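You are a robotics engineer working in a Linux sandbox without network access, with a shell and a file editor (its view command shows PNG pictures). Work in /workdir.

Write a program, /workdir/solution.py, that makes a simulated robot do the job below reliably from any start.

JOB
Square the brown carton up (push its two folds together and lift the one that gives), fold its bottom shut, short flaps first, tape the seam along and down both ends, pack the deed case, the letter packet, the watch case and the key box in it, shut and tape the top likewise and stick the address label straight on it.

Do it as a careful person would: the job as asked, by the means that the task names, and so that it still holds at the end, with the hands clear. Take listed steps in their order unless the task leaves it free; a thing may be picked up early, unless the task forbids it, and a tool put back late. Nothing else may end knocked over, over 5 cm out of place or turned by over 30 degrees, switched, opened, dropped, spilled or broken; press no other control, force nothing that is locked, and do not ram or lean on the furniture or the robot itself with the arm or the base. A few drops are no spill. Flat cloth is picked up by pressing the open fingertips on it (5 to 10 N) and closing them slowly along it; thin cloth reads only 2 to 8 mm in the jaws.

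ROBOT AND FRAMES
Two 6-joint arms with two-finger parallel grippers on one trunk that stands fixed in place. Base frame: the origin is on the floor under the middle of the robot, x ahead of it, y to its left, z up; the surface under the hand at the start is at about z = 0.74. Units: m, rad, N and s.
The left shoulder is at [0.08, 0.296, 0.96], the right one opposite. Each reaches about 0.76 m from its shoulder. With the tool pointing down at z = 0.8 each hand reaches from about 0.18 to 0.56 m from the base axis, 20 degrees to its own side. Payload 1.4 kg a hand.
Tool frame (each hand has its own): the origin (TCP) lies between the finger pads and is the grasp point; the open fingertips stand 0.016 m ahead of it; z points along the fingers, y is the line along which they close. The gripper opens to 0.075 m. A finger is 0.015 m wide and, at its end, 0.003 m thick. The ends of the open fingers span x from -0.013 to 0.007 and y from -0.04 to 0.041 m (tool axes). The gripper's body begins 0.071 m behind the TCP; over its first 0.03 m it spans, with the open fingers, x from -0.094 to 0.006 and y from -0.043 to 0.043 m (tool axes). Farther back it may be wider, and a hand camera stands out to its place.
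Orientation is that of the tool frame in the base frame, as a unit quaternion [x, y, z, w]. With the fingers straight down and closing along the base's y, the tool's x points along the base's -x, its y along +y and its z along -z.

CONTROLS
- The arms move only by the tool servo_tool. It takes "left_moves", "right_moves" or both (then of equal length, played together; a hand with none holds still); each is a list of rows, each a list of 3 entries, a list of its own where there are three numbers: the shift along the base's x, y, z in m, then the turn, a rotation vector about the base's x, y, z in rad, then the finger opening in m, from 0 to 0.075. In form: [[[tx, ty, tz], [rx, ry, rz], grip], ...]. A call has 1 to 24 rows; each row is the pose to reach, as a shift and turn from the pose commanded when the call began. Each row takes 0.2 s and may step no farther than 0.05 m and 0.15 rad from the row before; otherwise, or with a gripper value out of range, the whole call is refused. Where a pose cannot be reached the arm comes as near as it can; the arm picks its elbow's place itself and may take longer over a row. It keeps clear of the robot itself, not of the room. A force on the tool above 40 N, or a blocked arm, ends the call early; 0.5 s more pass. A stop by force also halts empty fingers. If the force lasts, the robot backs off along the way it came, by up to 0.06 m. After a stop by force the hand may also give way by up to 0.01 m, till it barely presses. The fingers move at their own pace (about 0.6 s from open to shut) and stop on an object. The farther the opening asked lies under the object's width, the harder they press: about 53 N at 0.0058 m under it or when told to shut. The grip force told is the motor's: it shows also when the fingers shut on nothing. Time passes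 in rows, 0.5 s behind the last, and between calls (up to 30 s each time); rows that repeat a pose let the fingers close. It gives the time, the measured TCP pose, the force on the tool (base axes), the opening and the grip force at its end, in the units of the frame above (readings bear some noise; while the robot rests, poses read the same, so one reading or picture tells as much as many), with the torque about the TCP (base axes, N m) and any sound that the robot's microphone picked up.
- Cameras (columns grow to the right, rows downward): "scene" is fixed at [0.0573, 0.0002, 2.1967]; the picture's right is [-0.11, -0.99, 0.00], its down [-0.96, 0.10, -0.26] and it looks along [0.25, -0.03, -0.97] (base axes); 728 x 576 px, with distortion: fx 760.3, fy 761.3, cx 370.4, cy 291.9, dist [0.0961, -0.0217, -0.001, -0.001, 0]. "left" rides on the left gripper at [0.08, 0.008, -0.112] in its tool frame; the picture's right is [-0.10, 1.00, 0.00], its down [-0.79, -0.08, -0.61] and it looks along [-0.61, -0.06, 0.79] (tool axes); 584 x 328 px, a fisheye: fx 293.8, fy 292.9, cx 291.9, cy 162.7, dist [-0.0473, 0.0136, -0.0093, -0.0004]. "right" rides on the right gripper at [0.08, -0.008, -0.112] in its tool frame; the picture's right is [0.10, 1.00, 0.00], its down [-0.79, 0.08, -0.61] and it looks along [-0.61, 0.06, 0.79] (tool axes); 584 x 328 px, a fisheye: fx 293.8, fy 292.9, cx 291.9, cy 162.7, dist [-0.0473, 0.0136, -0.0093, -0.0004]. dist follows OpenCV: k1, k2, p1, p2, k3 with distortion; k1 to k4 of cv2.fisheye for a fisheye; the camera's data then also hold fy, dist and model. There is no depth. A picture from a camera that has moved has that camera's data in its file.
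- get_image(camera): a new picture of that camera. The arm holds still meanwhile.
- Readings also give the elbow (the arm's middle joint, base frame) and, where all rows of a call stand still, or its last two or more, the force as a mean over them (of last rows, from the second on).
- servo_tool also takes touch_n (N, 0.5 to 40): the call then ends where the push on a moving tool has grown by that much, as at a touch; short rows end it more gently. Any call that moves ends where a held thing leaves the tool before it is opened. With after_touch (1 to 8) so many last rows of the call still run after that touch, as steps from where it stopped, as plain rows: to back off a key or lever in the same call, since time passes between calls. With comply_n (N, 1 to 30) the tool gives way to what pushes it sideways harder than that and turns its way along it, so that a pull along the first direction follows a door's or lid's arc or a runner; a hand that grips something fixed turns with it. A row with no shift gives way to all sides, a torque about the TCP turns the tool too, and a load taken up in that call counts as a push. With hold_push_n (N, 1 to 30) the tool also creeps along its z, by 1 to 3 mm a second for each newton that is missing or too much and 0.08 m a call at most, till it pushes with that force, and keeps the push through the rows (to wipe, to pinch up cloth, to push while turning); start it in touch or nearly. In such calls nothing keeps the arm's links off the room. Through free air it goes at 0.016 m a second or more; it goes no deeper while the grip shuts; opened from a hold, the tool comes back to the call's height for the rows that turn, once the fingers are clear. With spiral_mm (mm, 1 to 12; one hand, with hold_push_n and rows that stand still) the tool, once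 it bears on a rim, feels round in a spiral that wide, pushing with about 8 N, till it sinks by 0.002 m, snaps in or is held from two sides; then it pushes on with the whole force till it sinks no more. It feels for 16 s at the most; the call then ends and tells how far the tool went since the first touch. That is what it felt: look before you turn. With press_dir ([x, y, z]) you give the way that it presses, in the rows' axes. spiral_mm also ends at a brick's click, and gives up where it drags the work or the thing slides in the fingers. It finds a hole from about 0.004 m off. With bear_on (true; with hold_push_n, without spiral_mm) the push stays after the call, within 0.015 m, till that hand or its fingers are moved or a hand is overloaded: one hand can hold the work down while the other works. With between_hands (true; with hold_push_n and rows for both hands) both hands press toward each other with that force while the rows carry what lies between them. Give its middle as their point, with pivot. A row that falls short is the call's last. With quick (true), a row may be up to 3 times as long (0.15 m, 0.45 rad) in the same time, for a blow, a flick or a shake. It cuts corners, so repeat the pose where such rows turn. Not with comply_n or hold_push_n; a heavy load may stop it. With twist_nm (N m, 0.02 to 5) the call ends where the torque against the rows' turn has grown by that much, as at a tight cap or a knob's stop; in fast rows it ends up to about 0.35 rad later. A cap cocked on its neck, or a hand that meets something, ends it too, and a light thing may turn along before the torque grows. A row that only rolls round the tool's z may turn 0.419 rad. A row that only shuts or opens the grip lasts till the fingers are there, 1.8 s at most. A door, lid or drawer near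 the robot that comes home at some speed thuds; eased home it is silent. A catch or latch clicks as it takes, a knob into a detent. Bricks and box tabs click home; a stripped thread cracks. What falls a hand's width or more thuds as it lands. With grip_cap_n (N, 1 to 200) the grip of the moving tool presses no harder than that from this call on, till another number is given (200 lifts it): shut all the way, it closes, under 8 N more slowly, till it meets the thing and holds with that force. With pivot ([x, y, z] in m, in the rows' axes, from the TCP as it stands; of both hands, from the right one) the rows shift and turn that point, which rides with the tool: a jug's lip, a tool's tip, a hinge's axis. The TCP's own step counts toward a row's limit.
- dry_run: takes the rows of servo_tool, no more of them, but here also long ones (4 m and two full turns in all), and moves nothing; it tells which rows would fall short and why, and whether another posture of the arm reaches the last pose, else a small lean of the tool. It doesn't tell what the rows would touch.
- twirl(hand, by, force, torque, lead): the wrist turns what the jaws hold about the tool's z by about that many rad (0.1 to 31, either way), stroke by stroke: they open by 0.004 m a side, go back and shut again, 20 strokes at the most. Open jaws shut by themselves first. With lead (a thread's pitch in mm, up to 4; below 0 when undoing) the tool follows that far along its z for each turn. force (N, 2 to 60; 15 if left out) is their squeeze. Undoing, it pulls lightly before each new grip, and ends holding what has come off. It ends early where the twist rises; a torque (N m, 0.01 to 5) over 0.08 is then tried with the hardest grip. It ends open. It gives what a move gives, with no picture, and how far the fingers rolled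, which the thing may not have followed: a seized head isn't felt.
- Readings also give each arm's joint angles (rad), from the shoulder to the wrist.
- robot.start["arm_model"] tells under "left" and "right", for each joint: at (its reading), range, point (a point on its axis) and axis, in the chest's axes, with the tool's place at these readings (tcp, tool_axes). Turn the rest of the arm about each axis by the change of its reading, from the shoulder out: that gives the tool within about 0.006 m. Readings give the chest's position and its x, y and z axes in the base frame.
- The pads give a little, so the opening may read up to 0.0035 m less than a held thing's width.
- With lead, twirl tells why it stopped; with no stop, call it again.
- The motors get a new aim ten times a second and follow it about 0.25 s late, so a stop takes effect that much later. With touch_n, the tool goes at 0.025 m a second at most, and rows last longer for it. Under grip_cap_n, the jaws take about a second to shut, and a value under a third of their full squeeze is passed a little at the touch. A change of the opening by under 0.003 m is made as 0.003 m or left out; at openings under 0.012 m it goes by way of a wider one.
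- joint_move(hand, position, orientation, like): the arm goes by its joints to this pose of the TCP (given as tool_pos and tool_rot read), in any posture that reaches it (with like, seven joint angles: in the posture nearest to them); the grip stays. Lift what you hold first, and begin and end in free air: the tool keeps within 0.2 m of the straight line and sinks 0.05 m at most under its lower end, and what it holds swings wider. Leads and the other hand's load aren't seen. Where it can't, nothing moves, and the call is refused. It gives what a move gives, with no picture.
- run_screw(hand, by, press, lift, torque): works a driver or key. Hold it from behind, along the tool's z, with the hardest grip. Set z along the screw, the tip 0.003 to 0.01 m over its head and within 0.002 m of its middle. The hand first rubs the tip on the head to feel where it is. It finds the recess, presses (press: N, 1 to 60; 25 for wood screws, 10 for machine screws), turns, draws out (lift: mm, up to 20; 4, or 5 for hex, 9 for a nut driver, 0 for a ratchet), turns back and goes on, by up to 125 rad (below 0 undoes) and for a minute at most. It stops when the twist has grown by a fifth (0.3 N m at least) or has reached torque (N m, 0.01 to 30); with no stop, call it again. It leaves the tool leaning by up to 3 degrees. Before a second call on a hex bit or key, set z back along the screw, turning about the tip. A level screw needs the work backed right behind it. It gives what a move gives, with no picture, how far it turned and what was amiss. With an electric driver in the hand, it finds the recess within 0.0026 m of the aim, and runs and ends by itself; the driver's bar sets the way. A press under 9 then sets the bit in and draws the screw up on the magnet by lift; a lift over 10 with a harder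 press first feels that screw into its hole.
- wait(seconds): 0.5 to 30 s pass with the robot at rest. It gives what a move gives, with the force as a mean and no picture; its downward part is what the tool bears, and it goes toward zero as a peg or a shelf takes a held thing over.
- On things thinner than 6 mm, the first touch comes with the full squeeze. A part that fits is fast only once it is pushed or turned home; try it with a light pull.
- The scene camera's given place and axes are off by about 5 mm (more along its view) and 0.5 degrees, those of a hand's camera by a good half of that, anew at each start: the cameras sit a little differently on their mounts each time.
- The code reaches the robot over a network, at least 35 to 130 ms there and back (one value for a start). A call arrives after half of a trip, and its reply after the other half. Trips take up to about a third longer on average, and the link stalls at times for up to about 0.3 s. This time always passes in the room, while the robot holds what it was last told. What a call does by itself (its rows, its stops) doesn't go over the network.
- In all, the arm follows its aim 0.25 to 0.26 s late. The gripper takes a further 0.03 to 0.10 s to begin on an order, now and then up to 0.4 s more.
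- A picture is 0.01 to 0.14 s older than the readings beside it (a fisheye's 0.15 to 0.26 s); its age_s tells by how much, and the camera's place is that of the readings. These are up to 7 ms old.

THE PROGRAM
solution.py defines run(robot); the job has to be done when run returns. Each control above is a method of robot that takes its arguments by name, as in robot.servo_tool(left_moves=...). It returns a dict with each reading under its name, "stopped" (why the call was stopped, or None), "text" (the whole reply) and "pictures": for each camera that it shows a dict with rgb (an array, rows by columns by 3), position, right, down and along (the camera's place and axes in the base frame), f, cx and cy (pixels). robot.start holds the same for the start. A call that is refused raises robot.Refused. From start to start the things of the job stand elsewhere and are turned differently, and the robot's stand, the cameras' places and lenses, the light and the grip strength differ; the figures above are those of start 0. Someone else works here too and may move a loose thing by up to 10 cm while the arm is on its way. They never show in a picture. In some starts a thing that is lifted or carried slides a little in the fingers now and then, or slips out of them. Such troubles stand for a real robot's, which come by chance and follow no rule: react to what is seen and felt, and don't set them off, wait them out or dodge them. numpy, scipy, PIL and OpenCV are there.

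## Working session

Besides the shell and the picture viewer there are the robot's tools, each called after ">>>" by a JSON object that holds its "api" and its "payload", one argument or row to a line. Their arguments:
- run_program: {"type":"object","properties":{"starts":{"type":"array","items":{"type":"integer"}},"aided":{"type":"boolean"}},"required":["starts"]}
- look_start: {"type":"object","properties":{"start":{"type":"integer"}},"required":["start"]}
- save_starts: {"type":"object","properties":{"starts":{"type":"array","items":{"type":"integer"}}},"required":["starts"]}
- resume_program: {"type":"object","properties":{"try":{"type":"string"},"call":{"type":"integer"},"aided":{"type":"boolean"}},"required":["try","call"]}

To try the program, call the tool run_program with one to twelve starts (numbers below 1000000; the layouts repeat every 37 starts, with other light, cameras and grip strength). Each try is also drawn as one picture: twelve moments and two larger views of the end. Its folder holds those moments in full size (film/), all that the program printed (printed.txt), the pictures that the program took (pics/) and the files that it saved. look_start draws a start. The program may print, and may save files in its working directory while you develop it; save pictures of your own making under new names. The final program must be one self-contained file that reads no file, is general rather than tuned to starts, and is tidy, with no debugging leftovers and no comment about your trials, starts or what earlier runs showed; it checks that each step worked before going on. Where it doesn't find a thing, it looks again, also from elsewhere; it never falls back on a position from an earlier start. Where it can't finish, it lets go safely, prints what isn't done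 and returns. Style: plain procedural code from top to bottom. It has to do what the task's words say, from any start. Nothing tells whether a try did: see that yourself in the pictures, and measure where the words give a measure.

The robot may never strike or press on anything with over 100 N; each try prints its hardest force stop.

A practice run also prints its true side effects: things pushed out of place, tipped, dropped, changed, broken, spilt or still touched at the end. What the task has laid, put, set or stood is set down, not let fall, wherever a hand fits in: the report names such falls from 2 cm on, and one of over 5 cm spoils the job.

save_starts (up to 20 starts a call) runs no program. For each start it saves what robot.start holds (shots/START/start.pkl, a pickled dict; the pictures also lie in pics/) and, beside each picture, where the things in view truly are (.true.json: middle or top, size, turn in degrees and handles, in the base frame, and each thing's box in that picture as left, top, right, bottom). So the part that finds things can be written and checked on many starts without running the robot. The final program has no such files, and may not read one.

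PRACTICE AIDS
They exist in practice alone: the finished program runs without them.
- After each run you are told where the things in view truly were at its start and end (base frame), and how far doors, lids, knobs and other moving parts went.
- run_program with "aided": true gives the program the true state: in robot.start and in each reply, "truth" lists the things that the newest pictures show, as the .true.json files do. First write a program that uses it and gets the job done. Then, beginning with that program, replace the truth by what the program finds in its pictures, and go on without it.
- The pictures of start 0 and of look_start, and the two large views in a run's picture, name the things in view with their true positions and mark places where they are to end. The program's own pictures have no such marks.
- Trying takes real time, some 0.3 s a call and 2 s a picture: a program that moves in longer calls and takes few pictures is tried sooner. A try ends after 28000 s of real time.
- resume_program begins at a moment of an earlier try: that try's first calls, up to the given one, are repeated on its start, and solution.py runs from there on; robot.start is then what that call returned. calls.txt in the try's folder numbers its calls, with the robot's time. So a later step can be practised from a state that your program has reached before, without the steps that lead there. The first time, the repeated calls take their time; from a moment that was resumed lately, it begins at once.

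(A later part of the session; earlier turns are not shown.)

```bash
cd /workdir && cat dev/src/c_see.py dev/src/d_things.py
```

```text
# ---------------------------------------------------------------- pictures
# Colours are (log red/green, log blue/green, log green), each less the table top's.

COLOURS = {
    "table": lambda r, b, v: (np.hypot(r, b) < 0.08) & (v > -1.1),
    "card": lambda r, b, v: (r > 0.24) & (r < 0.62) & (b < -0.15) & (b > -0.52) & (b < 0.25 - r),
    "tape": lambda r, b, v: (r > 0.36) & (r < 0.95) & (b < -0.52),
    "red": lambda r, b, v: (r > 0.72) & (b < -0.06) & (b > -0.35),
    "wine": lambda r, b, v: (r > 0.6) & (b > -0.06) & (b < 0.11),
    "pink": lambda r, b, v: (r > 0.36) & (b > 0.06) & (b > 0.3 * r - 0.07) & (b < 0.7 * r) & (v > -0.6),
    "blue": lambda r, b, v: (b > 0.28) & (r < 0.25) & (r > -0.15) & (v < -0.2),
    "green": lambda r, b, v: (r < -0.04) & (b < -0.1) & (r + b < -0.2),
    "white": lambda r, b, v: (r > 0.13) & (r < 0.36) & (abs(b) < 0.14) & (v > 0.15),
    "dark": lambda r, b, v: (r > 0.1) & (r < 0.3) & (b > -0.05) & (b < 0.2) & (v < -0.25),
}


def pixel_rays(picture):
    """The direction of every pixel in the camera's axes."""
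    rows, columns = np.indices(picture["rgb"].shape[:2])
    x, y = (columns - picture["cx"]) / picture["f"], (rows - picture["cy"]) / picture["fy"]
    k = picture["dist"]
    if picture["model"] == "fisheye":
        angle = radius = np.hypot(x, y) + 1e-9
        for _ in range(10):
            angle = radius / np.polyval([*k[3::-1], 1], angle ** 2)
        return np.dstack([np.sin(angle) * x / radius, np.sin(angle) * y / radius, np.cos(angle)])
    a, b = x, y
    for _ in range(10):
        r2 = a * a + b * b
        scale = np.polyval([k[4], k[1], k[0], 1], r2)
        a, b = ((x - 2 * k[2] * a * b - k[3] * (r2 + 2 * a * a)) / scale,
                (y - k[2] * (r2 + 2 * b * b) - 2 * k[3] * a * b) / scale)
    return unit(np.dstack([a, b, np.ones_like(a)]))


def camera_pose(view, errors=None):
    """Where a picture was truly taken from, given the errors of the arm and of the camera's mount."""
    place, axes = view["given"]
    if view["camera"] == "scene":
        mount = STATE.get("scene mount", np.zeros(6)) if errors is None else errors
        return place + mount[:3], rot(mount[3:]) @ axes
    arm = ARM[view["camera"]]
    offset, shift, mount = (arm["offset"], arm["shift"], arm["mount"]) if errors is None else np.split(errors, [6, 9])
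    read, true = view["tool"], chain(view["camera"], view["joints"] + offset)
    return (true[0] + shift + true[1] @ (read[1].T @ (place - read[0]) + mount[:3]),
            true[1] @ rot(mount[3:]) @ read[1].T @ axes)


def on_level(view, rays, height):
    """Where rays meet a level plane; far away if they don't."""
    place, axes = camera_pose(view)
    rays = rays @ axes.T
    return place + rays * ((height - place[2]) / np.minimum(rays[..., 2:], -1e-3))


def view_of(camera, picture):
    if ("rays", camera) not in STATE:
        STATE["rays", camera] = pixel_rays(picture)
    view = {"camera": camera, "rays": STATE["rays", camera], "f": picture["f"],
            "given": (np.array(picture["position"], float),
                      np.column_stack([picture[name] for name in ("right", "down", "along")]))}
    if camera in HANDS:
        view.update(joints=read_joints(camera), tool=chain(camera, read_joints(camera))[:2])
    logs = np.log(cv2.GaussianBlur(picture["rgb"].astype(np.float32), (0, 0), 0.7) + 6)
    colour = np.dstack([logs[..., 0] - logs[..., 1], logs[..., 2] - logs[..., 1], logs[..., 1]])
    ground = on_level(view, view["rays"][::3, ::3], TABLE)
    sample = colour[::3, ::3][(abs(ground[..., 0] - 0.5) < 0.2) & (abs(ground[..., 1]) < 0.65)]
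    sample = sample[sample[:, 2] > 3.8]
    known = STATE["table"].get(camera)
    if known is None:
        known = np.median(sample[abs(sample[:, 0] - np.percentile(sample[:, 0], 10)) < 0.05], axis=0)
    sample = sample[np.hypot(*(sample[:, :2] - known[:2]).T) < 0.06]
    if len(sample) > 400:
        known = np.r_[np.median(sample[:, :2], axis=0), np.percentile(sample[:, 2], 65)]
    STATE["table"][camera] = known
    view["colour"] = colour - known.astype(np.float32)
    return view


def look(camera):
    return view_of(camera, STATE["robot"].get_image(camera=camera)["pictures"][camera])


def mask_of(view, *names):
    return np.any([COLOURS[name](*view["colour"].transpose(2, 0, 1)) for name in names], axis=0)


def grown(mask, pixels):
    kernel = cv2.getStructuringElement(cv2.MORPH_ELLIPSE, (2 * abs(pixels) + 1,) * 2)
    return (cv2.dilate if pixels > 0 else cv2.erode)(mask.astype(np.uint8), kernel) > 0


def share_of(view, colour, middle, axes, half):
    """How much of the bare or covered card in a rectangle has a colour."""
    place, turn = camera_pose(view)
    eye, rays = (place - middle) @ axes, view["rays"] @ (turn.T @ axes)
    length = -eye[2] / (rays[..., 2:] + 1e-9)
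    inside = (abs(eye[:2] + rays[..., :2] * length) < half).all(-1) & (length[..., 0] > 0)
    return mask_of(view, colour)[inside].sum() / max(mask_of(view, colour, "card")[inside].sum(), 0.3 * inside.sum(), 1)


def within_table(points):
    """How far points lie inside the table's edges."""
    low, high = STATE["table edges"]
    return np.minimum(points[..., :2] - low, high - points[..., :2]).min(-1)


def blobs(view, mask, height, join=2, overhang=0.01):
    """The patches of a mask that lie over the table, largest first: (area, points at that height, mask)."""
    ground = on_level(view, view["rays"], height)
    mask = mask & (within_table(ground) > -overhang)
    area = abs(np.cross(np.gradient(ground, axis=0), np.gradient(ground, axis=1))[..., 2])
    count, labels = cv2.connectedComponents(grown(mask, join).astype(np.uint8))
    areas = np.bincount(labels[mask], area[mask], count)
    patches = [(areas[i], mask & (labels == i)) for i in np.argsort(-areas)[:6] if i and areas[i] > 5e-5]
    return [(size, ground[patch], patch) for size, patch in patches]


def outline(view, inside, outside=None, level=0.13, measure=None):
    """Rays along the border between two masks, placed between the pixels by the colour's change."""
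    outside = mask_of(view, "table") if outside is None else outside
    measure = (np.hypot(view["colour"][..., 0], view["colour"][..., 1]) if measure is None else measure) - level
    border = grown(inside, 3) & grown(outside, 3)
    found = []
    for down, right in ((1, 0), (0, 1)):
        height, width = border.shape[0] - down, border.shape[1] - right
        a, b = measure[:height, :width], measure[down:, right:]
        at = border[:height, :width] & border[down:, right:] & (a * b < 0)
        share = (a[at] / (a[at] - b[at]))[:, None]
        found.append(view["rays"][:height, :width][at] * (1 - share) + view["rays"][down:, right:][at] * share)
    found = unit(np.vstack(found))
    return found[::len(found) // 500 + 1]


def rim_edges(rays, corners):
    """For each ray, the two corners (in camera axes) of the nearest edge of a convex body's outline."""
    first, second = np.nonzero(~np.eye(len(corners), dtype=bool))
    normals = unit(np.cross(corners[first], corners[second]) + 1e-15)
    rim = np.flatnonzero((normals @ corners.T).max(1) < 1e-9)
    nearest = rim[(rays @ normals[rim].T).argmax(1)]
    return first[nearest], second[nearest]


def fit_outlines(outlines, model, start, spread, tolerances=(16, 8, 4, 2, 1.2, 1.2)):
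    """Adjusts numbers till convex bodies match outlines (view, rays). model(numbers) gives for each outline
    the camera's pose and the body's corners. Returns the numbers, each outline's misses in pixels
    and how unsure each number is."""
    def seen(numbers):
        return [(corners - pose[0]) @ pose[1] for pose, corners in model(numbers)]

    def misses(numbers, edges):
        return [view["f"] * (rays * unit(np.cross(corners[i], corners[j]))).sum(1)
                for (view, rays), corners, (i, j) in zip(outlines, seen(numbers), edges)]

    numbers, spread = np.array(start, float), np.asarray(spread, float)
    for tolerance in np.repeat(tolerances, 2):
        edges = [rim_edges(rays, corners) for (_, rays), corners in zip(outlines, seen(numbers))]
        miss = np.concatenate(misses(numbers, edges))
        slopes = np.column_stack([(np.concatenate(misses(numbers + 1e-5 * e, edges)) - miss) * 1e5
                                  for e in np.eye(len(numbers))])
        weighted = slopes.T * (0.1 / (tolerance ** 2 + miss ** 2) / (1 + (miss / tolerance / 2) ** 2))
        doubt = np.linalg.inv(weighted @ slopes + np.diag(spread ** -2))
        numbers = numbers - doubt @ (weighted @ miss + (numbers - start) / spread ** 2)
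    edges = [rim_edges(rays, corners) for (_, rays), corners in zip(outlines, seen(numbers))]
    return numbers, misses(numbers, edges), np.sqrt(doubt.diagonal())


def placed(corners, spot):
    """A body's corners when it stands on the table at a spot (x, y, turn)."""
    return corners @ yawed(spot[2]).T + [spot[0], spot[1], TABLE]


def fit_on_table(outlines, bodies, starts, spread=(0.05, 0.05, 0.6)):
    """The best spot of a thing, one body an outline, and the share of the outlines that it explains."""
    cameras = [camera_pose(view) for view, _ in outlines]
    fits = [fit_outlines(outlines, lambda spot: [(c, placed(b, spot)) for c, b in zip(cameras, bodies)], start, spread)
            for start in starts]
    return max(((spot, (abs(np.concatenate(miss)) < 1.5).mean()) for spot, miss, _ in fits), key=lambda fit: fit[1])


def viewing_pose(hand, eyes, target, twist=0.0, raised=0.2):
    """A free pose with the hand's camera at one of the eyes and the target clear of the fingers, or None."""
    s = SIDE[hand]
    mount = axes_from([-0.61, -0.06 * s, 0.79], np.array([-0.1 * s, 1, 0]))
    beside = balls_now(other_hand(hand))
    for eye in np.array(eyes, float):
        choices = []
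        for roll in np.arange(0, 2 * np.pi, 0.15):
            axes = axes_from(target - eye, unit([0.3, 0.5, 0.1])) @ yawed(roll) @ rot([-raised, 0, 0]) @ mount.T
            pose = (eye - axes @ [0.08, 0.008 * s, -0.112], axes)
            if reach_margin(hand, pose) > 0.12:
                choices.append((abs(joints_for(hand, pose)[5] - twist), roll, pose))
        for _, _, pose in sorted(choices):
            if gaps(hand, pose, beside, opening=OPEN).min() > 0.025:
                return pose
    return None


def look_from(hand, eyes, target, **options):
    pose = viewing_pose(hand, eyes, np.asarray(target, float), **options)
    if pose is None:
        return None
    travel({hand: pose})
    pause()
    return look(hand)


# ---------------------------------------------------------------- the things on the table

def both_ends(points):
    return np.array([(s * x, y, z) for s in (-1, 1) for x, y, z in points])


def lying(angle):
    """The corners of the carton that lies on its front wall, its end walls risen by an angle.
    x runs along the tube from that wall's middle, y toward the left fold."""
    over, up, card = 0.16 * np.cos(angle), 0.16 * np.sin(angle), 0.004 * np.sin(angle)
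    return both_ends([(0.13, 0.118 + card, 0.0003), (0.13, 0.118 + card, 0.0069), (0.13, 0.12 + card - over, 0.0071 + up),
                      (0.13, -0.117 - card - over, 0.0071 + up), (0.13, -0.117 - card - over, 0.0005 + up),
                      (0.13, -0.12 - card, 0.0003)])


# The flat carton's flaps differ in length, so each side also has a finer shape of its own.
FLAT = lying(0.035)
FLAT_LEFT = both_ends([(0.1306, 0.1184, 0.0003), (0.1306, 0.1184, 0.0033), (0.1264, 0.1184, 0.0069),
                       (0.1306, -0.3, 0.0003), (0.1306, -0.3, 0.0033), (0.1264, -0.3, 0.0222)])
FLAT_RIGHT = both_ends([(0.1306, -0.2772, 0.0127), (0.1306, -0.2772, 0.0095), (0.1264, -0.2772, 0.0061),
                        (0.1306, 0.2, 0.0127), (0.1306, 0.2, 0.0095), (0.1264, 0.2, -0.0114)])
GOODS = {"deed case": ((0.16, 0.036, 0.036), "wine"), "letter packet": ((0.112, 0.054, 0.024), "pink"),
         "watch case": ((0.075, 0.052, 0.032), "blue"), "key box": ((0.07, 0.045, 0.026), "green")}
FEEDER = np.array([0.12, 0.118, 0.075])


def standing(size):
    return box_corners(np.array(size) / 2) + [0, 0, size[2] / 2]


LABEL = np.array([0.114, 0.076])
ROLL = np.array([(0.033 + 0.055 * np.cos(a), 0.007 + 0.055 * np.sin(a), z) for a in np.arange(20) * np.pi / 10 for z in (0.008, 0.057)])
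HANDLE = standing([0.128, 0.022, 0.03]) + [-0.088, -0.017, 0.014]


def box_round(body, spot):
    return placed((body.max(0) + body.min(0)) / 2, spot), yawed(spot[2]), np.ptp(body, axis=0) / 2


def note(name, spot, *bodies):
    """Remembers where a thing stands, and the boxes round its bodies that the arms keep off."""
    THINGS[name] = {"spot": np.array(spot, float), "body": bodies[0], "boxes": [box_round(body, spot) for body in bodies]}


def spot_of(name):
    return THINGS[name]["spot"].copy()


def rectangle_round(points):
    """Middle, direction of the long side, length and width of the least rectangle round points."""
    (x, y), (a, b), degrees = cv2.minAreaRect((points[:, :2] * 1000).astype(np.float32))
    return np.array([x / 1000, y / 1000, wrap(np.radians(degrees + (a < b) * 90), np.pi)]), max(a, b) / 1000, min(a, b) / 1000


def flat_outline(view):
    patches = blobs(view, grown(mask_of(view, "card"), -1), TABLE + 0.01, join=4)
    if not patches or patches[0][0] < 0.01:
        return None, np.zeros((0, 3))
    return patches[0][1], outline(view, grown(patches[0][2], 1), level=0.2)


def find_lying_carton(view):
    """Notes the carton that is not yet squared, and tells by what angle its end walls have risen."""
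    points, rays = flat_outline(view)
    if len(rays) < 80:
        raise Trouble("the carton is not to be found")
    (x, y, turn), _, _ = rectangle_round(points)
    starts = [[*(yawed(t) @ [0, 0.08, 0] + [x, y, 0])[:2], t] for t in (wrap(turn + np.pi / 2, np.pi), 0.0)]
    fits = {angle: fit_on_table([(view, rays)], [lying(angle)], starts) for angle in (0.035, 0.2, 0.35, 0.5, 0.65)}
    angle = max(fits, key=lambda angle: fits[angle][1] + 0.1 * (angle < 0.1))
    if fits[angle][1] < 0.45:
        raise Trouble("the carton is not to be made out")
    note("carton", fits[angle][0], lying(angle))
    return angle


def tube(height, angle=np.pi / 2):
    """The corners of the upright carton whose end walls stand at an angle to its long walls."""
    return standing([0.166, 0.246, height]) @ [[np.sin(angle), -np.cos(angle), 0], Y, Z]


def near(view, rays, point, radius):
    """Which rays pass within a radius of a point."""
    place, axes = camera_pose(view)
    way = (point - place) @ axes
    return (np.linalg.norm(np.cross(rays, way), axis=-1) < radius) & (rays @ way > 0)


def find_carton(body, cameras=("scene",), views=(), angles=()):
    """Fits the squared carton to new pictures and notes it. With angles, body is a function of the
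    walls' angle, and the one that fits is returned."""
    spot, shape = THINGS["carton"]["spot"], body if angles else lambda angle: body
    middle = placed(shape(np.pi / 2).mean(0), spot)
    outlines, starts = [], [spot]
    for view in [*views, *map(look, cameras)]:
        card = grown(grown(mask_of(view, "card"), -2), 2) & near(view, view["rays"], middle, 0.29)
        rays = outline(view, card, level=0.2)
        if len(rays) > 30:
            outlines.append((view, rays))
            if view["camera"] == "scene":
                starts.append(spot + (np.median(on_level(view, view["rays"][card], middle[2]), axis=0) - middle))
    if not outlines:
        return None
    poses = [camera_pose(view) for view, _ in outlines]
    fits = [fit_outlines(outlines, lambda n: [(pose, placed(shape(n[3]), n)) for pose in poses], [*start, angle],
                         [0.02, 0.02, 0.2, 0.2]) for start in starts for angle in angles or [np.pi / 2]]
    shares = [(abs(np.concatenate(fit[1])) < 2).mean() for fit in fits]
    numbers, _, doubt = fits[np.round(shares, 1).argmax()]
    STATE["fit"] = max(shares), doubt, [len(rays) for _, rays in outlines]
    if max(shares) < 0.5 or (doubt[:3] > [0.003, 0.003, 0.03]).any():
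        return None
    note("carton", numbers[:3], shape(numbers[3]))
    return numbers[3]


def locate_carton(body, angles=(), free=HANDS):
    """Finds the squared carton; if need be with the free hands out of the way, or through their cameras."""
    found = find_carton(body, angles=angles)
    if found is None:
        park(free)
        found = find_carton(body, angles=angles)
    if found is None:
        middle = placed(0.08 * Z, THINGS["carton"]["spot"])
        views = [look_from(hand, [(x, 0.3 * SIDE[hand], 1.1) for x in (0.3, 0.25, 0.35)], middle) for hand in free]
        found = find_carton(body, views=[view for view in views if view], angles=angles)
    if found is None:
        raise Trouble("the carton is not to be seen as it should stand")
    return found


def expect_carton():
    """Makes sure that the carton has not been moved while the hands came to it."""
    before = THINGS["carton"]
    find_carton(before["body"])
    if apart(spot_of("carton"), before["spot"]) > 0.018:
        raise Trouble("the carton has been moved")
    THINGS["carton"] = before


def top_of(height):
    """The middle and the axes of the upright carton at a height."""
    spot = THINGS["carton"]["spot"]
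    return placed(height * Z, spot), yawed(wrap(spot[2], np.pi))


def good_outline(view, name):
    """The outline of one of the goods in a view, with a first guess at its spot; None if it does not show."""
    size, colour = GOODS[name]
    own = mask_of(view, colour)
    for _, points, patch in blobs(view, own & grown(grown(own, -1), 3), TABLE + size[2], join=3 if view["camera"] == "scene" else 6):
        spot, length, width = rectangle_round(points)
        if 0.55 * size[0] < length < size[0] + 0.05 and 0.6 * size[1] < width < size[1] + 0.05:
            if colour == "pink":
                patch = ~grown(mask_of(view, "table"), 2) & near(view, view["rays"], points.mean(0), 0.065)
            return (view, outline(view, grown(patch, 1), level=0.1 if colour == "pink" else 0.14)), spot
    return None


def find_good(name, views):
    found = [seen for seen in (good_outline(view, name) for view in views) if seen and len(seen[0][1]) > 30]
    if not found:
        return False
    body = standing(GOODS[name][0])
    starts = [spot + [0, 0, turn] for _, spot in found[:1] for turn in (0, 0.8, 1.57, -0.8)]
    spot, share = fit_on_table([seen for seen, _ in found], [body] * len(found), starts, (0.02, 0.02, 0.6))
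    STATE["fit"] = share
    if share < (0.42 if name == "letter packet" else 0.6):
        return False
    note(name, spot, body)
    return True


def note_gun(spot):
    note("gun", spot, ROLL, HANDLE, standing([0.07, 0.05, 0.06]) + [0.12, -0.037, 0])


def gun_outlines(view):
    """The outlines of the tape gun's roll and handle in a view, with a first guess at its spot."""
    red, tape = grown(mask_of(view, "red"), -1), mask_of(view, "tape")
    for _, hub, disc in blobs(view, red, TABLE + 0.055, join=1):
        if tape[grown(disc, 7) & ~grown(disc, 4)].mean() < 0.4:
            continue
        hub = hub.mean(0)
        for _, grip, patch in blobs(view, red & near(view, view["rays"], hub, 0.21), TABLE + 0.045, join=1, overhang=0.2):
            grip = grip.mean(0)
            if 0.08 < np.linalg.norm(hub - grip) < 0.17:
                turn = np.arctan2(hub[1] - grip[1], hub[0] - grip[0]) - 0.195
                spot = np.r_[(hub - yawed(turn) @ ROLL.mean(0))[:2], turn]
                roll = grown(tape, -1) & near(view, view["rays"], placed(ROLL.mean(0), spot), 0.07)
                return [(view, outline(view, grown(mask, 1), level=0.3)) for mask in (roll, patch)], spot
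    return None


def find_gun(views):
    found = [seen for seen in map(gun_outlines, views) if seen and min(len(rays) for _, rays in seen[0]) > 15]
    if not found:
        return False
    spot, share = fit_on_table([one for both, _ in found for one in both], [ROLL, HANDLE] * len(found), [found[0][1]], (0.02, 0.02, 0.2))
    STATE["fit"] = share
    if share > 0.5:
        note_gun(spot)
    return share > 0.5


def label_outline(view):
    pale = (view["colour"][..., 2] > 0.15) & (view["colour"][..., 0] > 0.1) & (abs(view["colour"][..., 1]) < 0.17)
    dark = mask_of(view, "dark")
    for _, points, patch in blobs(view, pale & grown(grown(pale, -1), 2), TABLE + FEEDER[2], join=2):
        spot, length, width = rectangle_round(points)
        whole = cv2.fillConvexPoly(np.zeros(patch.shape, np.uint8), cv2.convexHull(cv2.findNonZero(patch.astype(np.uint8))), 1) > 0
        if abs(length - 0.114) < 0.02 and abs(width - 0.076) < 0.015 and dark[grown(whole, 5) & ~grown(whole, 2)].mean() > 0.25:
            light = np.where(grown(whole, -1), 9, np.exp(view["colour"][..., 2]))
            level = (np.percentile(np.exp(view["colour"][patch, 2]), 75) + np.where(grown(dark, 3), np.median(light[dark]), 1)) / 2
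            return (view, outline(view, whole, ~whole, level, np.minimum(light, 2 * level))), spot
    return None


def find_label(views):
    found = [seen for seen in map(label_outline, views) if seen]
    if not found:
        return False
    body = standing([*LABEL, 0.0002]) + FEEDER * Z
    spot, share = fit_on_table([seen for seen, _ in found], [body] * len(found), [found[0][1]], (0.02, 0.02, 0.2))
    STATE["fit"] = share
    if share > 0.6:
        note("feeder", spot, standing(FEEDER) + 0.026 * X, body)
    return share > 0.6


def find(name, views):
    return find_good(name, views) if name in GOODS else {"gun": find_gun, "feeder": find_label}[name](views)


def locate(name, free=HANDS):
    """Looks for a thing from above, then with the free hands out of the way, then through their cameras."""
    if find(name, [look("scene")]):
        return
    park(free)
    if find(name, [look("scene")]):
        return
    places = [(x, y * SIDE[hand]) for hand in free for x, y in ((0.3, 0.5), (0.45, 0.55), (0.65, 0.4), (0.65, 0.15), (0.35, 0.25))]
    if name in THINGS:
        places = [placed(-0.05 * X * (name == "gun"), spot_of(name))[:2]] + sorted(places, key=lambda place: -place[1] * spot_of(name)[1])
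    for x, y in places:
        hand, target = HANDS[int(y < 0)], np.array([x, y, TABLE])
        view = hand in free and look_from(hand, [(out, y, 1.07) for out in (0.8 * x, 0.4, 0.33)], target, raised=0.05)
        if view and find(name, [view]):
            return
    raise Trouble("the %s is not to be found" % name)


def expect(hand, name):
    """Has a close look at a thing, notes it anew and makes sure that it has not been moved."""
    pause()
    before = spot_of(name)
    if not find(name, [look(hand)]) and not find(name, [look("scene")]):
        raise Trouble("the %s is gone" % name)
    spot = THINGS[name]["spot"]
    spot[2] = before[2] + wrap(spot[2] - before[2], 2 * np.pi if name == "gun" else np.pi)
    if apart(spot, before) > 0.025:
        raise Trouble("the %s has been moved" % name)


def find_table(view):
    ground = on_level(view, view["rays"][grown(mask_of(view, "table"), -3)], TABLE)
    STATE["table edges"] = np.percentile(ground[within_table(ground) > 0, :2], [0.2, 99.8], axis=0) + [[-0.008], [0.008]]


def find_poster(view):
    behind = on_level(view, view["rays"], TABLE)[..., 0] > 0.5
    for area, points, _ in blobs(view, grown(mask_of(view, "white"), -1) & behind, TABLE, join=1)[:1]:
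        if area > 0.03:
            (x, right), (_, left) = np.percentile(points[:, :2], [0.5, 99.5], axis=0)
            note("poster", [x + 0.1, (left + right) / 2, 0], standing([0.21, left - right, 0.08]), standing([0.1, left - right, 0.25]))


def mount_by_fingers(views):
    """How far a hand's camera sits off its given place, by where the open fingertips show in all its views."""
    corners = np.array([[0.0048, -0.0387, 0.016], [0.0048, 0.0387, 0.016]])
    light = np.max([view["colour"][..., 2] for view in views], axis=0)
    tool, (place, axes) = views[0]["tool"], views[0]["given"]
    eye, rays = (place - tool[0]) @ tool[1], views[0]["rays"] @ (axes.T @ tool[1])
    points, seen = eye + rays * (TIP[2] - eye[2]) / np.maximum(rays[..., 2:], 0.01), []
    for corner in corners:
        window = (abs(points - corner) < 0.018).all(-1)
        finger = points[window & (light < np.percentile(light[window], 60) - 0.3)]
        if len(finger) < 20:
            raise Trouble("the fingers do not show")
        seen.append(finger[finger[:, 0] > finger[:, 0].max() - 0.0012].mean(0))
    return corners.mean(0) - eye - (np.mean(seen, axis=0) - eye) * np.ptp(corners[:, 1]) / (seen[1] - seen[0])[1]


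def calibrate():
    """Learns the errors of the joints' readings and of the cameras' mounts from views of the flat carton."""
    set_opening(HANDS, OPEN)
    park()
    find_lying_carton(look("scene"))
    views = []
    for hand in HANDS:
        s = SIDE[hand]
        for eye, twist in (((0.3, 0.3, 1.05), 0), ((0.45, 0.25, 1.0), 1.2), ((0.5, 0.08, 1.0), 1.5), ((0.36, 0.02, 1.0), 0),
                           ((0.24, 0.05, 0.98), -1.3), ((0.3, 0.2, 1.12), -1.3), ((0.22, 0.25, 0.98), 0)):
            middle = placed(np.array([0, -0.08, 0]), THINGS["carton"]["spot"])
            eye = np.array(eye) * [1, s, 1]
            views.append(look_from(hand, [eye, eye + 0.04 * Z, eye + [-0.04, 0.04 * s, 0.04]], middle, twist=twist * s))
        park([hand])
    views.append(look("scene"))
    outlines = [(view, flat_outline(view)[1]) for view in views if view]
    outlines = [(view, rays) for view, rays in outlines if len(rays) > 50]
    bodies = [FLAT] * len(outlines)
    parts = {"scene": slice(3, 9), "left": slice(9, 24), "right": slice(24, 39)}
    arm_spread = [0.011, 0.009, 0.009, 0.02, 0.03, 0.011] + [0.002] * 3 + [0.0007] * 3 + [0.004] * 3
    spread = [0.05, 0.05, 0.1] + [0.005] * 3 + [0.007] * 3 + arm_spread * 2
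    start = np.r_[THINGS["carton"]["spot"], np.zeros(36)]
    for hand in HANDS:
        own = [view for view in views if view and view["camera"] == hand]
        if len(own) < 5:
            raise Trouble("there is no room to view the carton")
        start[parts[hand]][9:12] = mount_by_fingers(own)

    def model(numbers):
        return [(camera_pose(view, numbers[parts[view["camera"]]]), placed(body, numbers))
                for (view, _), body in zip(outlines, bodies)]

    numbers = fit_outlines(outlines, model, start, spread)[0]
    sides = []
    for view, rays in outlines:
        place, axes = camera_pose(view, numbers[parts[view["camera"]]])
        ways = rays @ axes.T
        ground = place + ways * (TABLE + 0.006 - place[2]) / np.minimum(ways[:, 2:], -1e-3)
        x, y, _ = ((ground - placed(np.zeros(3), numbers)) @ yawed(numbers[2])).T
        sides += [((view, rays[side & (abs(x) > 0.06)]), body) for side, body in ((y > -0.03, FLAT_LEFT), (y < -0.13, FLAT_RIGHT))]
    outlines, bodies = zip(*[side for side in sides if len(side[0][1]) > 5])
    numbers, misses, _ = fit_outlines(outlines, model, start, spread)
    good = [view["camera"] for (view, _), miss in zip(outlines, misses) if (abs(miss) < 1.5).mean() > 0.7]
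    if min(good.count(hand) for hand in HANDS) < 9:
        raise Trouble("the views of the carton do not agree")
    STATE["scene mount"] = numbers[parts["scene"]]
    for hand in HANDS:
        ARM[hand].update(zip(("offset", "shift", "mount"), np.split(numbers[parts[hand]], [6, 9])))
        ARM[hand]["aim"] = true_pose(hand)
    note("carton", numbers[:3], FLAT)


def survey():
    park()
    view = look("scene")
    find_table(view)
    find_poster(view)
    find_lying_carton(view)
    for name in [name for name in (*GOODS, "gun", "feeder") if not find(name, [view])]:
        locate(name)
```

```bash
cd /workdir && cat dev/src/g_tape.py dev/src/j_run.py; cat runs/093_start36/log.txt
```

```text
# ---------------------------------------------------------------- the tape gun
# Its axes as it lies on the table: x from the handle to the nose, z up; the origin is under its middle.

ROLLER = np.array([0.142, -0.049, 0.034])
RING = np.array([(0.033 + 0.034 * np.cos(a), 0.009 + 0.034 * np.sin(a), 0.057) for a in np.arange(36) * np.pi / 18])
GUN_BALLS = np.array([(x, -0.017, 0.029, 0.019) for x in (-0.14, -0.11, -0.08)]
                     + [(0.033 + 0.03 * np.cos(a), 0.007 + 0.03 * np.sin(a), 0.031, 0.03) for a in np.arange(6) * 1.047]
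                     + [(0.095, -0.03, 0.031, 0.028), (0.128, -0.036, 0.031, 0.028)])


def gun_grip(flipped, slant, along):
    """The tool's pose on the handle, in the gun's axes."""
    return np.array([along, -0.017, 0.029]), rot([0, -slant, 0]) @ yawed(np.pi * flipped) @ DOWN


TAPING_GRIP = (1, 0.2, -0.038)
CARRYING_GRIPS = [gun_grip(0, slant, -0.045) for slant in (0, 0.2, 0.4)]


def on_gun(place, axes, grip, push=(0, 0, 0)):
    return place + axes @ grip[0], axes @ grip[1], np.asarray(push, float)


def at_gun(spot, grip, above=0.0):
    return on_gun(placed(above * Z, spot), yawed(spot[2]), grip)


def carry_gun(grip):
    """Tells the right arm what it holds."""
    def seen(points):
        return (points - grip[0]) @ grip[1]

    STATE["gun's grip"] = grip
    ARM["right"].update({"weight": [(seen(np.array([0.022, 0.004, 0.032])), -4.5 * Z)], "point": seen(ROLLER),
                         "held balls": np.column_stack([seen(GUN_BALLS[:, :3]), GUN_BALLS[:, 3]])})


def gun_poses(spot, grip):
    """From where the hand's camera sees the lying gun, down to the grip."""
    pose = at_gun(spot, grip)
    return [shifted(pose, 0.12 * Z + 0.035 * (pose[1] + yawed(spot[2])) @ X), shifted(pose, 0.07 * Z), pose]


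def take_gun(grip):
    """Picks the gun up."""
    set_opening(["right"], 0.06)
    travel({"right": gun_poses(spot_of("gun"), grip)[0]})
    expect("right", "gun")
    poses = gun_poses(spot_of("gun"), grip)
    move({"right": poses[1:]}, 0.02)
    set_opening(["right"], 0)
    if abs(opening_of("right") - 0.021) > 0.005:
        raise Trouble("the gun's handle is not between the fingers")
    STATE["gun's last spot"] = THINGS.pop("gun")["spot"]
    STATE.setdefault("gun's home", STATE["gun's last spot"])
    carry_gun(grip)
    move({"right": [shifted(poses[2], 0.1 * Z)]}, 0.02)


def put_gun(spot):
    grip = STATE["gun's grip"]
    travel({"right": at_gun(spot, grip, 0.1)})
    move({"right": [at_gun(spot, grip, 0.012)]}, 0.02)
    move({"right": [at_gun(spot, grip)]}, 0.004)
    carry_nothing("right")
    play({"right": [at_gun(spot, grip)]})
    set_opening(["right"], 0.06)
    move({"right": [at_gun(spot, grip, 0.1)]})
    note_gun(spot)


def grip_as_seen():
    """How the gun truly lies in the grip for taping, by the dark ring on its roll."""
    pause()
    _, slant, along = TAPING_GRIP
    view, tool = look("right"), true_pose("right")

    def model(numbers):
        place, axes = gun_grip(1, *numbers[:2])
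        return [(camera_pose(view), tool[0] + (RING + numbers[2] * Y - place) @ axes @ tool[1].T)]

    red, _, light = cv2.split(view["colour"])
    ring = (cv2.morphologyEx(light, cv2.MORPH_BLACKHAT, np.ones((7, 7))) > 0.45) & (cv2.blur(red, (9, 9)) > 0.4)
    rays = view["rays"][ring & near(view, view["rays"], model([slant, along, 0])[0][1].mean(0), 0.055)]
    if len(rays) < 200:
        raise Trouble("the gun's roll does not show in the hand")
    numbers, misses, _ = fit_outlines([(view, rays)], model, [slant, along, 0], [0.2, 0.02, 0.005], (30, 16, 8, 4, 2))
    STATE["fit"] = numbers, (abs(misses[0]) < 2.5).mean(), len(rays)
    if (abs(misses[0]) < 2.5).mean() < 0.5 or abs(numbers[0] - slant) > 0.15:
        raise Trouble("the gun lies askew in the hand")
    return gun_grip(1, *numbers[:2])


def rolling(rim, grip, along, above, lean, push=(0, 0, 0), across=0.0):
    """The tool pose that has the roller's middle at a place over the seam, the handle leaning to the left."""
    axes = rim[1] @ rot([-lean, 0, 0]) @ np.column_stack([-Z, -Y, -X])
    return on_gun(rim[0] + rim[1] @ [across, along, above] - axes @ ROLLER, axes, grip, rim[1] @ push)


def strip_poses(top, grip):
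    """The gun's poses for a strip: up the right end wall, over the edge, to the seam's middle and to its end."""
    places = [(-0.165, -0.045, 0, 0 * Y), (-0.135, -0.052, 0, 0 * Y), (-0.135, -0.052, 0, 3 * Y), (-0.135, -0.052, 0, 5.5 * Y),
              (-0.135, -0.012, 0, 5.5 * Y), (-0.135, -0.006, 0, 2.5 * Y), (-0.137, 0.004, 0, 0 * Y), (-0.135, 0.024, 0.1, 0 * Z),
              (-0.108, 0.024, 0.1, 0 * Z), (-0.108, 0.012, 0.1, -2 * Z), (-0.108, 0.012, 0.1, Y - 8 * Z),
              (0.025, 0.012, 0.1, Y - 8 * Z), (0.113, 0.012, 0.1, Y - 8 * Z), (0.112, 0.03, 0.1, 0 * Z), (0.0, 0.06, 0, 0 * Z)]
    return [rolling(top, grip, *place) for place in places]


def lay_strip(top, grip):
    """Lays a strip up the right end wall and along the seam, the left hand holding the flaps down till the tape does."""
    poses = strip_poses(top, grip)
    STATE["tape heard"] = False
    move({"right": poses[:12], "left": [astride_seam(top, 0.1, -18 * Z - pose[2] @ top[1] * Y) for pose in poses[:12]]}, 0.006)
    if not STATE["tape heard"]:
        move({"right": poses[-1:]}, 0.015)
        raise Trouble("no tape came off the roll")
    move({"left": [astride_seam(top, 0.1, 0 * Z, 0.015), astride_seam(top, 0.15, 0 * Z, 0.04)]}, 0.015)
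    STATE["seam held"] = False
    park(["left"])
    move({"right": poses[12:13]}, 0.006)
    move({"right": poses[13:]}, 0.015)


def gun_room(spot, grip, ignore=("gun",)):
    return room("right", gun_poses(spot, grip), 0.06, ignore)


def lay_gun_down():
    """Puts the gun back where it was taken from, if it is in the hand."""
    if ARM["right"]["weight"]:
        put_gun(STATE["gun's last spot"])


def move_gun(end, free=HANDS):
    for _ in range(3):
        lay_gun_down()
        locate("gun", free)
        if apart(spot_of("gun"), end) < 0.025:
            return
        take_gun(max(CARRYING_GRIPS, key=lambda grip: min(0.025, gun_room(spot_of("gun"), grip), gun_room(end, grip))))
        put_gun(end)
    raise Trouble("the gun does not lie where it was put")


def hold_seam(height):
    locate_carton(tube(height))
    top = top_of(height)
    set_opening(["left"], 0.05)
    travel({"left": astride_seam(top, 0.15, 0 * Z, 0.04)})
    expect_carton()
    move({"left": [astride_seam(top, 0.1, 0 * Z, 0.01), astride_seam(top, 0.1, -10 * Z)]}, 0.01)
    STATE["seam held"] = True


def tape_once(height):
    """Lays one strip, puts the gun down and looks whether the strip is on the seam and on the end wall."""
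    lay_gun_down()
    if not STATE["seam held"]:
        hold_seam(height)
    top, grip = top_of(height), gun_grip(*TAPING_GRIP)
    locate("gun", ["right"])
    if gun_room(spot_of("gun"), grip) < 0.005:
        move_gun(STATE["gun's stand"], ["right"])
    take_gun(grip)
    travel({"right": shifted(strip_poses(top, grip)[0], -0.015 * Y)})
    grip = grip_as_seen()
    carry_gun(grip)
    lay_strip(top, grip)
    put_gun(STATE["gun's last spot"])
    locate_carton(tube(height))
    if not tape_on_end(0, height - 0.025) or share_of(look("scene"), "tape", *top_of(height), (0.008, 0.09)) < 0.6:
        raise Trouble("the tape does not lie as it should")


def tape_seam(height):
    """A strip begins low on one end wall and runs along the seam; the carton is turned about for a second one."""
    STATE["seam held"] = True
    persist(tape_once, height, free=["right"])
    persist(turn_to, STATE["work spot"] + np.pi * Z, height)
    persist(tape_once, height, free=["right"])


# ---------------------------------------------------------------- the job

def area(spot, x, y):
    """A low box on the table, between two x and two y about a spot."""
    return box_round(np.array([x, y, (0, 0.06)]).T, spot)


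def plan_work():
    """Chooses where the carton is opened and where it is to stand, and the room that is kept free for that."""
    start, edge = spot_of("carton"), STATE["table edges"][0, 0]
    STATE["turning x"] = min([0.455] + [THINGS[name]["spot"][0] - 0.26 for name in THINGS if name == "poster"])
    for y in np.arange(np.clip(start[1], 0, 0.1), -0.11, -0.01):
        flat = np.array([np.clip(start[0], 0.42, STATE["turning x"] - 0.005), y, 0])
        balls = arm_balls("left", folds_held(flat, 0, np.pi / 2)["left"], 0), (placed(FLAT, flat), 0.02)
        if min(box_gap(*some, box) for some in balls for box in THINGS["feeder"]["boxes"]) > 0.025:
            break
    for x, y in ((0.405, 0), (0.395, -0.015), (0.385, -0.03)):
        work = np.array([np.clip(edge + 0.09, x, 0.43 + y), y, 0])
        if min(box_gap(placed(tube(0.1), work), 0, box) for box in THINGS["feeder"]["boxes"]) > 0.04:
            break
    kept = [box_round(FLAT, spot) for spot in np.linspace(start, flat, 4)[1:]]
    kept += [area(flat, (-0.12, 0.1), (-0.39, 0.17)), area(work, (-0.14, 0.19), (-0.2, 0.2))]
    STATE.update({"opening spot": flat, "work spot": work, "kept free": kept})


def plan_gun_stand():
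    """Chooses where the gun is to lie, turned so that it can be taken in the grip for taping."""
    grip = max(CARRYING_GRIPS, key=lambda grip: min(0.025, gun_room(spot_of("gun"), grip)))
    loose = ["gun", "carton", *GOODS]

    def score(spot):
        free = min(within_table(placed(ROLL.mean(0), spot)) - 0.025, within_table(placed(ROLLER, spot)) + 0.01,
                   clearance("gun", spot, STATE["kept free"] + boxes_but("gun", *GOODS)) + 0.01)
        if free < 0:
            return free - 1
        free = min(0.03, free, gun_room(spot, grip, loose), gun_room(spot, gun_grip(*TAPING_GRIP), loose))
        return free - 0.008 * any(in_guns_way(name, spot) for name in GOODS)

    spots = itertools.product(np.arange(0.25, 0.53, 0.02), np.arange(-0.4, -0.7, -0.02), np.arange(0.4, 1.9, 0.15))
    STATE["gun's stand"] = max(np.array(list(spots)), key=score)
    STATE["kept free"] += gun_areas(STATE["gun's stand"])


def gun_areas(spot):
    """The room that the lying gun and the hand on it need."""
    return [area(spot, (-0.02, 0.155), (-0.065, 0.065)), area(spot, (-0.155, 0), (-0.06, 0.03))]


def in_guns_way(name, spot):
    return clearance(name, spot_of(name), gun_areas(spot)) < 0.012


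def make_room():
    """Moves the gun, and those goods that are in the way, out of the room that the work needs."""
    plan_work()
    plan_gun_stand()
    waiting = [name for name in GOODS if clearance(name, spot_of(name), STATE["kept free"]) < 0.012]
    for name in waiting * 2:
        if name in waiting and persist(put_aside, name):
            waiting.remove(name)
    persist(move_gun, STATE["gun's stand"])


def return_gun():
    """Puts the gun back where it lay at first; the carton is slid aside if it stands in the way."""
    home, start, body = STATE["gun's home"], spot_of("carton"), tube(BOTH_ENDS_SHUT)
    centres, radii = balls_of("gun", home)

    def score(spot):
        feeder = min(box_gap(placed(body * [1, t, 0.3], spot), 0, box) for t in (0.5, 1) for box in THINGS["feeder"]["boxes"])
        return min(0.03, box_gap(centres, radii, box_round(body, spot)) - 0.025, feeder) - 0.02 * apart(spot, start)

    spots = [start] + [np.array([x, y, start[2]]) for x in (STATE["work spot"][0], max(0.36, STATE["table edges"][0, 0] + 0.09))
                       for y in np.arange(start[1], 0.24, 0.02)]
    persist(turn_to, max(spots, key=score), BOTH_ENDS_SHUT)
    park()
    persist(move_gun, home)
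    park()


def look_round():
    persist(survey)
    persist(calibrate, tries=3)
    persist(survey)


def give_up():
    """Sets down what the hands hold and takes them out of the way, as far as that can be done."""
    for step in (lambda: withdraw(HANDS), lay_goods_down, lay_gun_down, park):
        try:
            step()
        except (Trouble, STATE["robot"].Refused) as trouble:
            print("While letting go: %s." % trouble)


def run(robot):
    begin(robot)
    steps = [("find the things", look_round),
             ("make room", make_room),
             ("square the carton up", square_up),
             ("fold the bottom shut", lambda: shut(ONE_END_SHUT)),
             ("tape the bottom", lambda: tape_seam(ONE_END_SHUT)),
             ("turn the carton over", turn_over),
             ("pack the goods", pack),
             ("fold the top shut", shut_top),
             ("tape the top", lambda: tape_seam(BOTH_ENDS_SHUT)),
             ("stick the label on", stick_label),
             ("put the tape gun back", return_gun)]
    for done, (_, step) in enumerate(steps):
        try:
            step()
        except (Trouble, robot.Refused) as trouble:
            give_up()
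            print("Stopped because %s. Not done: %s." % (trouble, ", ".join(name for name, _ in steps[done:])))
            return
    print("The carton is packed, taped and labelled.")
# bottom t198
   > fold_short_flaps:1247 fold_short_flap:1236 r[ 1 -2  2] w0.003 t199 [-0.3, 0.2, 0.7] [-1.3, -2.8, 0.4] a [89.7] l[0.399, 0.125, 0.872] r[0.407, -0.119, 0.874] lb 3 rb 17 bb 1 lt -1
   > fold_short_flaps:1247 fold_short_flap:1237 r[ 1 -8 -1] w0.041 l[-3  7  0] w0.003 t202 [0.9, 4.4, 3.8] [2.9, -4.0, 1.3] a [90.3] l[0.399, 0.131, 0.871] r[0.409, -0.112, 0.88] lb 5 rb 33 bb 1 lt -1
   > fold_short_flaps:1247 fold_short_flap:1239 r[ 2 -3 -2] w0.040 l[-2  7  0] w0.003 t206 [0.2, -0.9, 1.4] [1.7, 3.1, 2.4] a [90.6] l[0.398, 0.128, 0.872] r[0.408, -0.116, 0.872] lb 2 rb 134 bb 1 ft 2
   > shut:1317 fold_short_flaps:1248 r[ 0  2 -2] w0.040 l[-1  1  0] w0.003 t208 [-0.4, 1.4, -0.7] [2.0, 0.7, 1.1] a [87.6] l[0.399, 0.122, 0.872] r[0.424, -0.121, 0.871] rb 78 lt -1
   > shut:1317 fold_short_flaps:1249 r[ 0  0 -1] w0.040 l[ 0 -1  0] w0.003 t210 [0.0, 1.4, -0.7] [1.3, 0.1, 0.7] a [87.6] l[0.4, 0.119, 0.872] r[0.413, -0.124, 0.871] rb 78 lt -1
   > fold_short_flaps:1252 travel:374 r[-1 -1  0] w0.040 t214 [-1.3, 0.6, -0.2] [-1.9, -0.2, -0.7] a [87.6] l[0.4, 0.119, 0.872] r[0.413, -0.124, 0.871] rb 78 lt -1
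   > shut:1317 fold_short_flaps:1253 r[ 0 -1 -1] w0.040 t216 [-0.1, -0.3, -0.1] [-0.2, -0.2, 2.0] a [87.6] l[0.4, 0.119, 0.872] r[0.413, -0.124, 0.871] rb 87
   > pinch:1285 set_opening:293 r[ 1 -1 -1] w0.003 t218 [0.3, 0.1, -0.8] [-0.7, -0.4, 1.3] a [89.5] l[0.4, 0.12, 0.872] r[0.403, -0.124, 0.871] rb 86
   > fold_short_flaps:1255 fold_short_flap:1236 l[0 1 1] w0.003 t219 [-0.9, 2.8, -0.1] [-1.5, -1.9, 0.9] a [89.9] l[0.401, 0.12, 0.872] r[0.402, -0.123, 0.872] lb 17 rb 85
   > fold_short_flaps:1255 fold_short_flap:1237 l[-1 11 -1] w0.040 r[0 0 0] w0.003 t222 [0.5, 4.7, 1.7] [0.3, -4.3, 3.6] a [92.5] l[0.399, 0.115, 0.874] r[0.403, -0.128, 0.871] lb 27 rb 80 fb -1
   > fold_short_flaps:1255 fold_short_flap:1239 l[17  5  4] w0.040 r[-4 -1 -1] w0.003 t224 [2.8, 1.7, 10.0] [-2.6, -2.3, 1.0] a [92.3] l[0.392, 0.116, 0.871] r[0.397, -0.128, 0.871] lb 92 rb 80 fb -2 bb -1 lt -1 ft 4 bt -3
   STOP t227 row 9 (right hand):  45 N  :1317 fold_short_flaps:1256 send:220 l [15.  6.  9.] F[1.9, 2.0, 7.5]<-[2.8, 1.7, 10.0] r* [-29.  -0.   3.] F[1.0, -2.2, 15.8]<-[-2.6, -2.3, 1.0]
   > shut:1317 fold_short_flaps:1256 r[0 0 0] w0.003 t227 [1.9, 2.0, 7.5] [1.0, -2.2, 15.8] a [92.5] l[0.394, 0.122, 0.878] r[0.374, -0.121, 0.869] lb 94 rb 83 fb -3 bb 15 lt -1 ft 18 bt -2
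FAILED t227 Trouble('stopped in row 9 (right hand): the force on the tool passed its limit at 45 N (the readings are from after the stop); the commanded pose is now the measured one') body:4 steps:243 shut:1317 fold_short_flaps:1256 play:37 play:255 send:234
end C [0.302, 0.004, 0.872] yaw -95.0 tilt 89 | babo 15 | bato -2 | frbo -3 | frto 18 | lebo 94 | leto -1 | lewa 92 | ribo 84 | riwa 92
```

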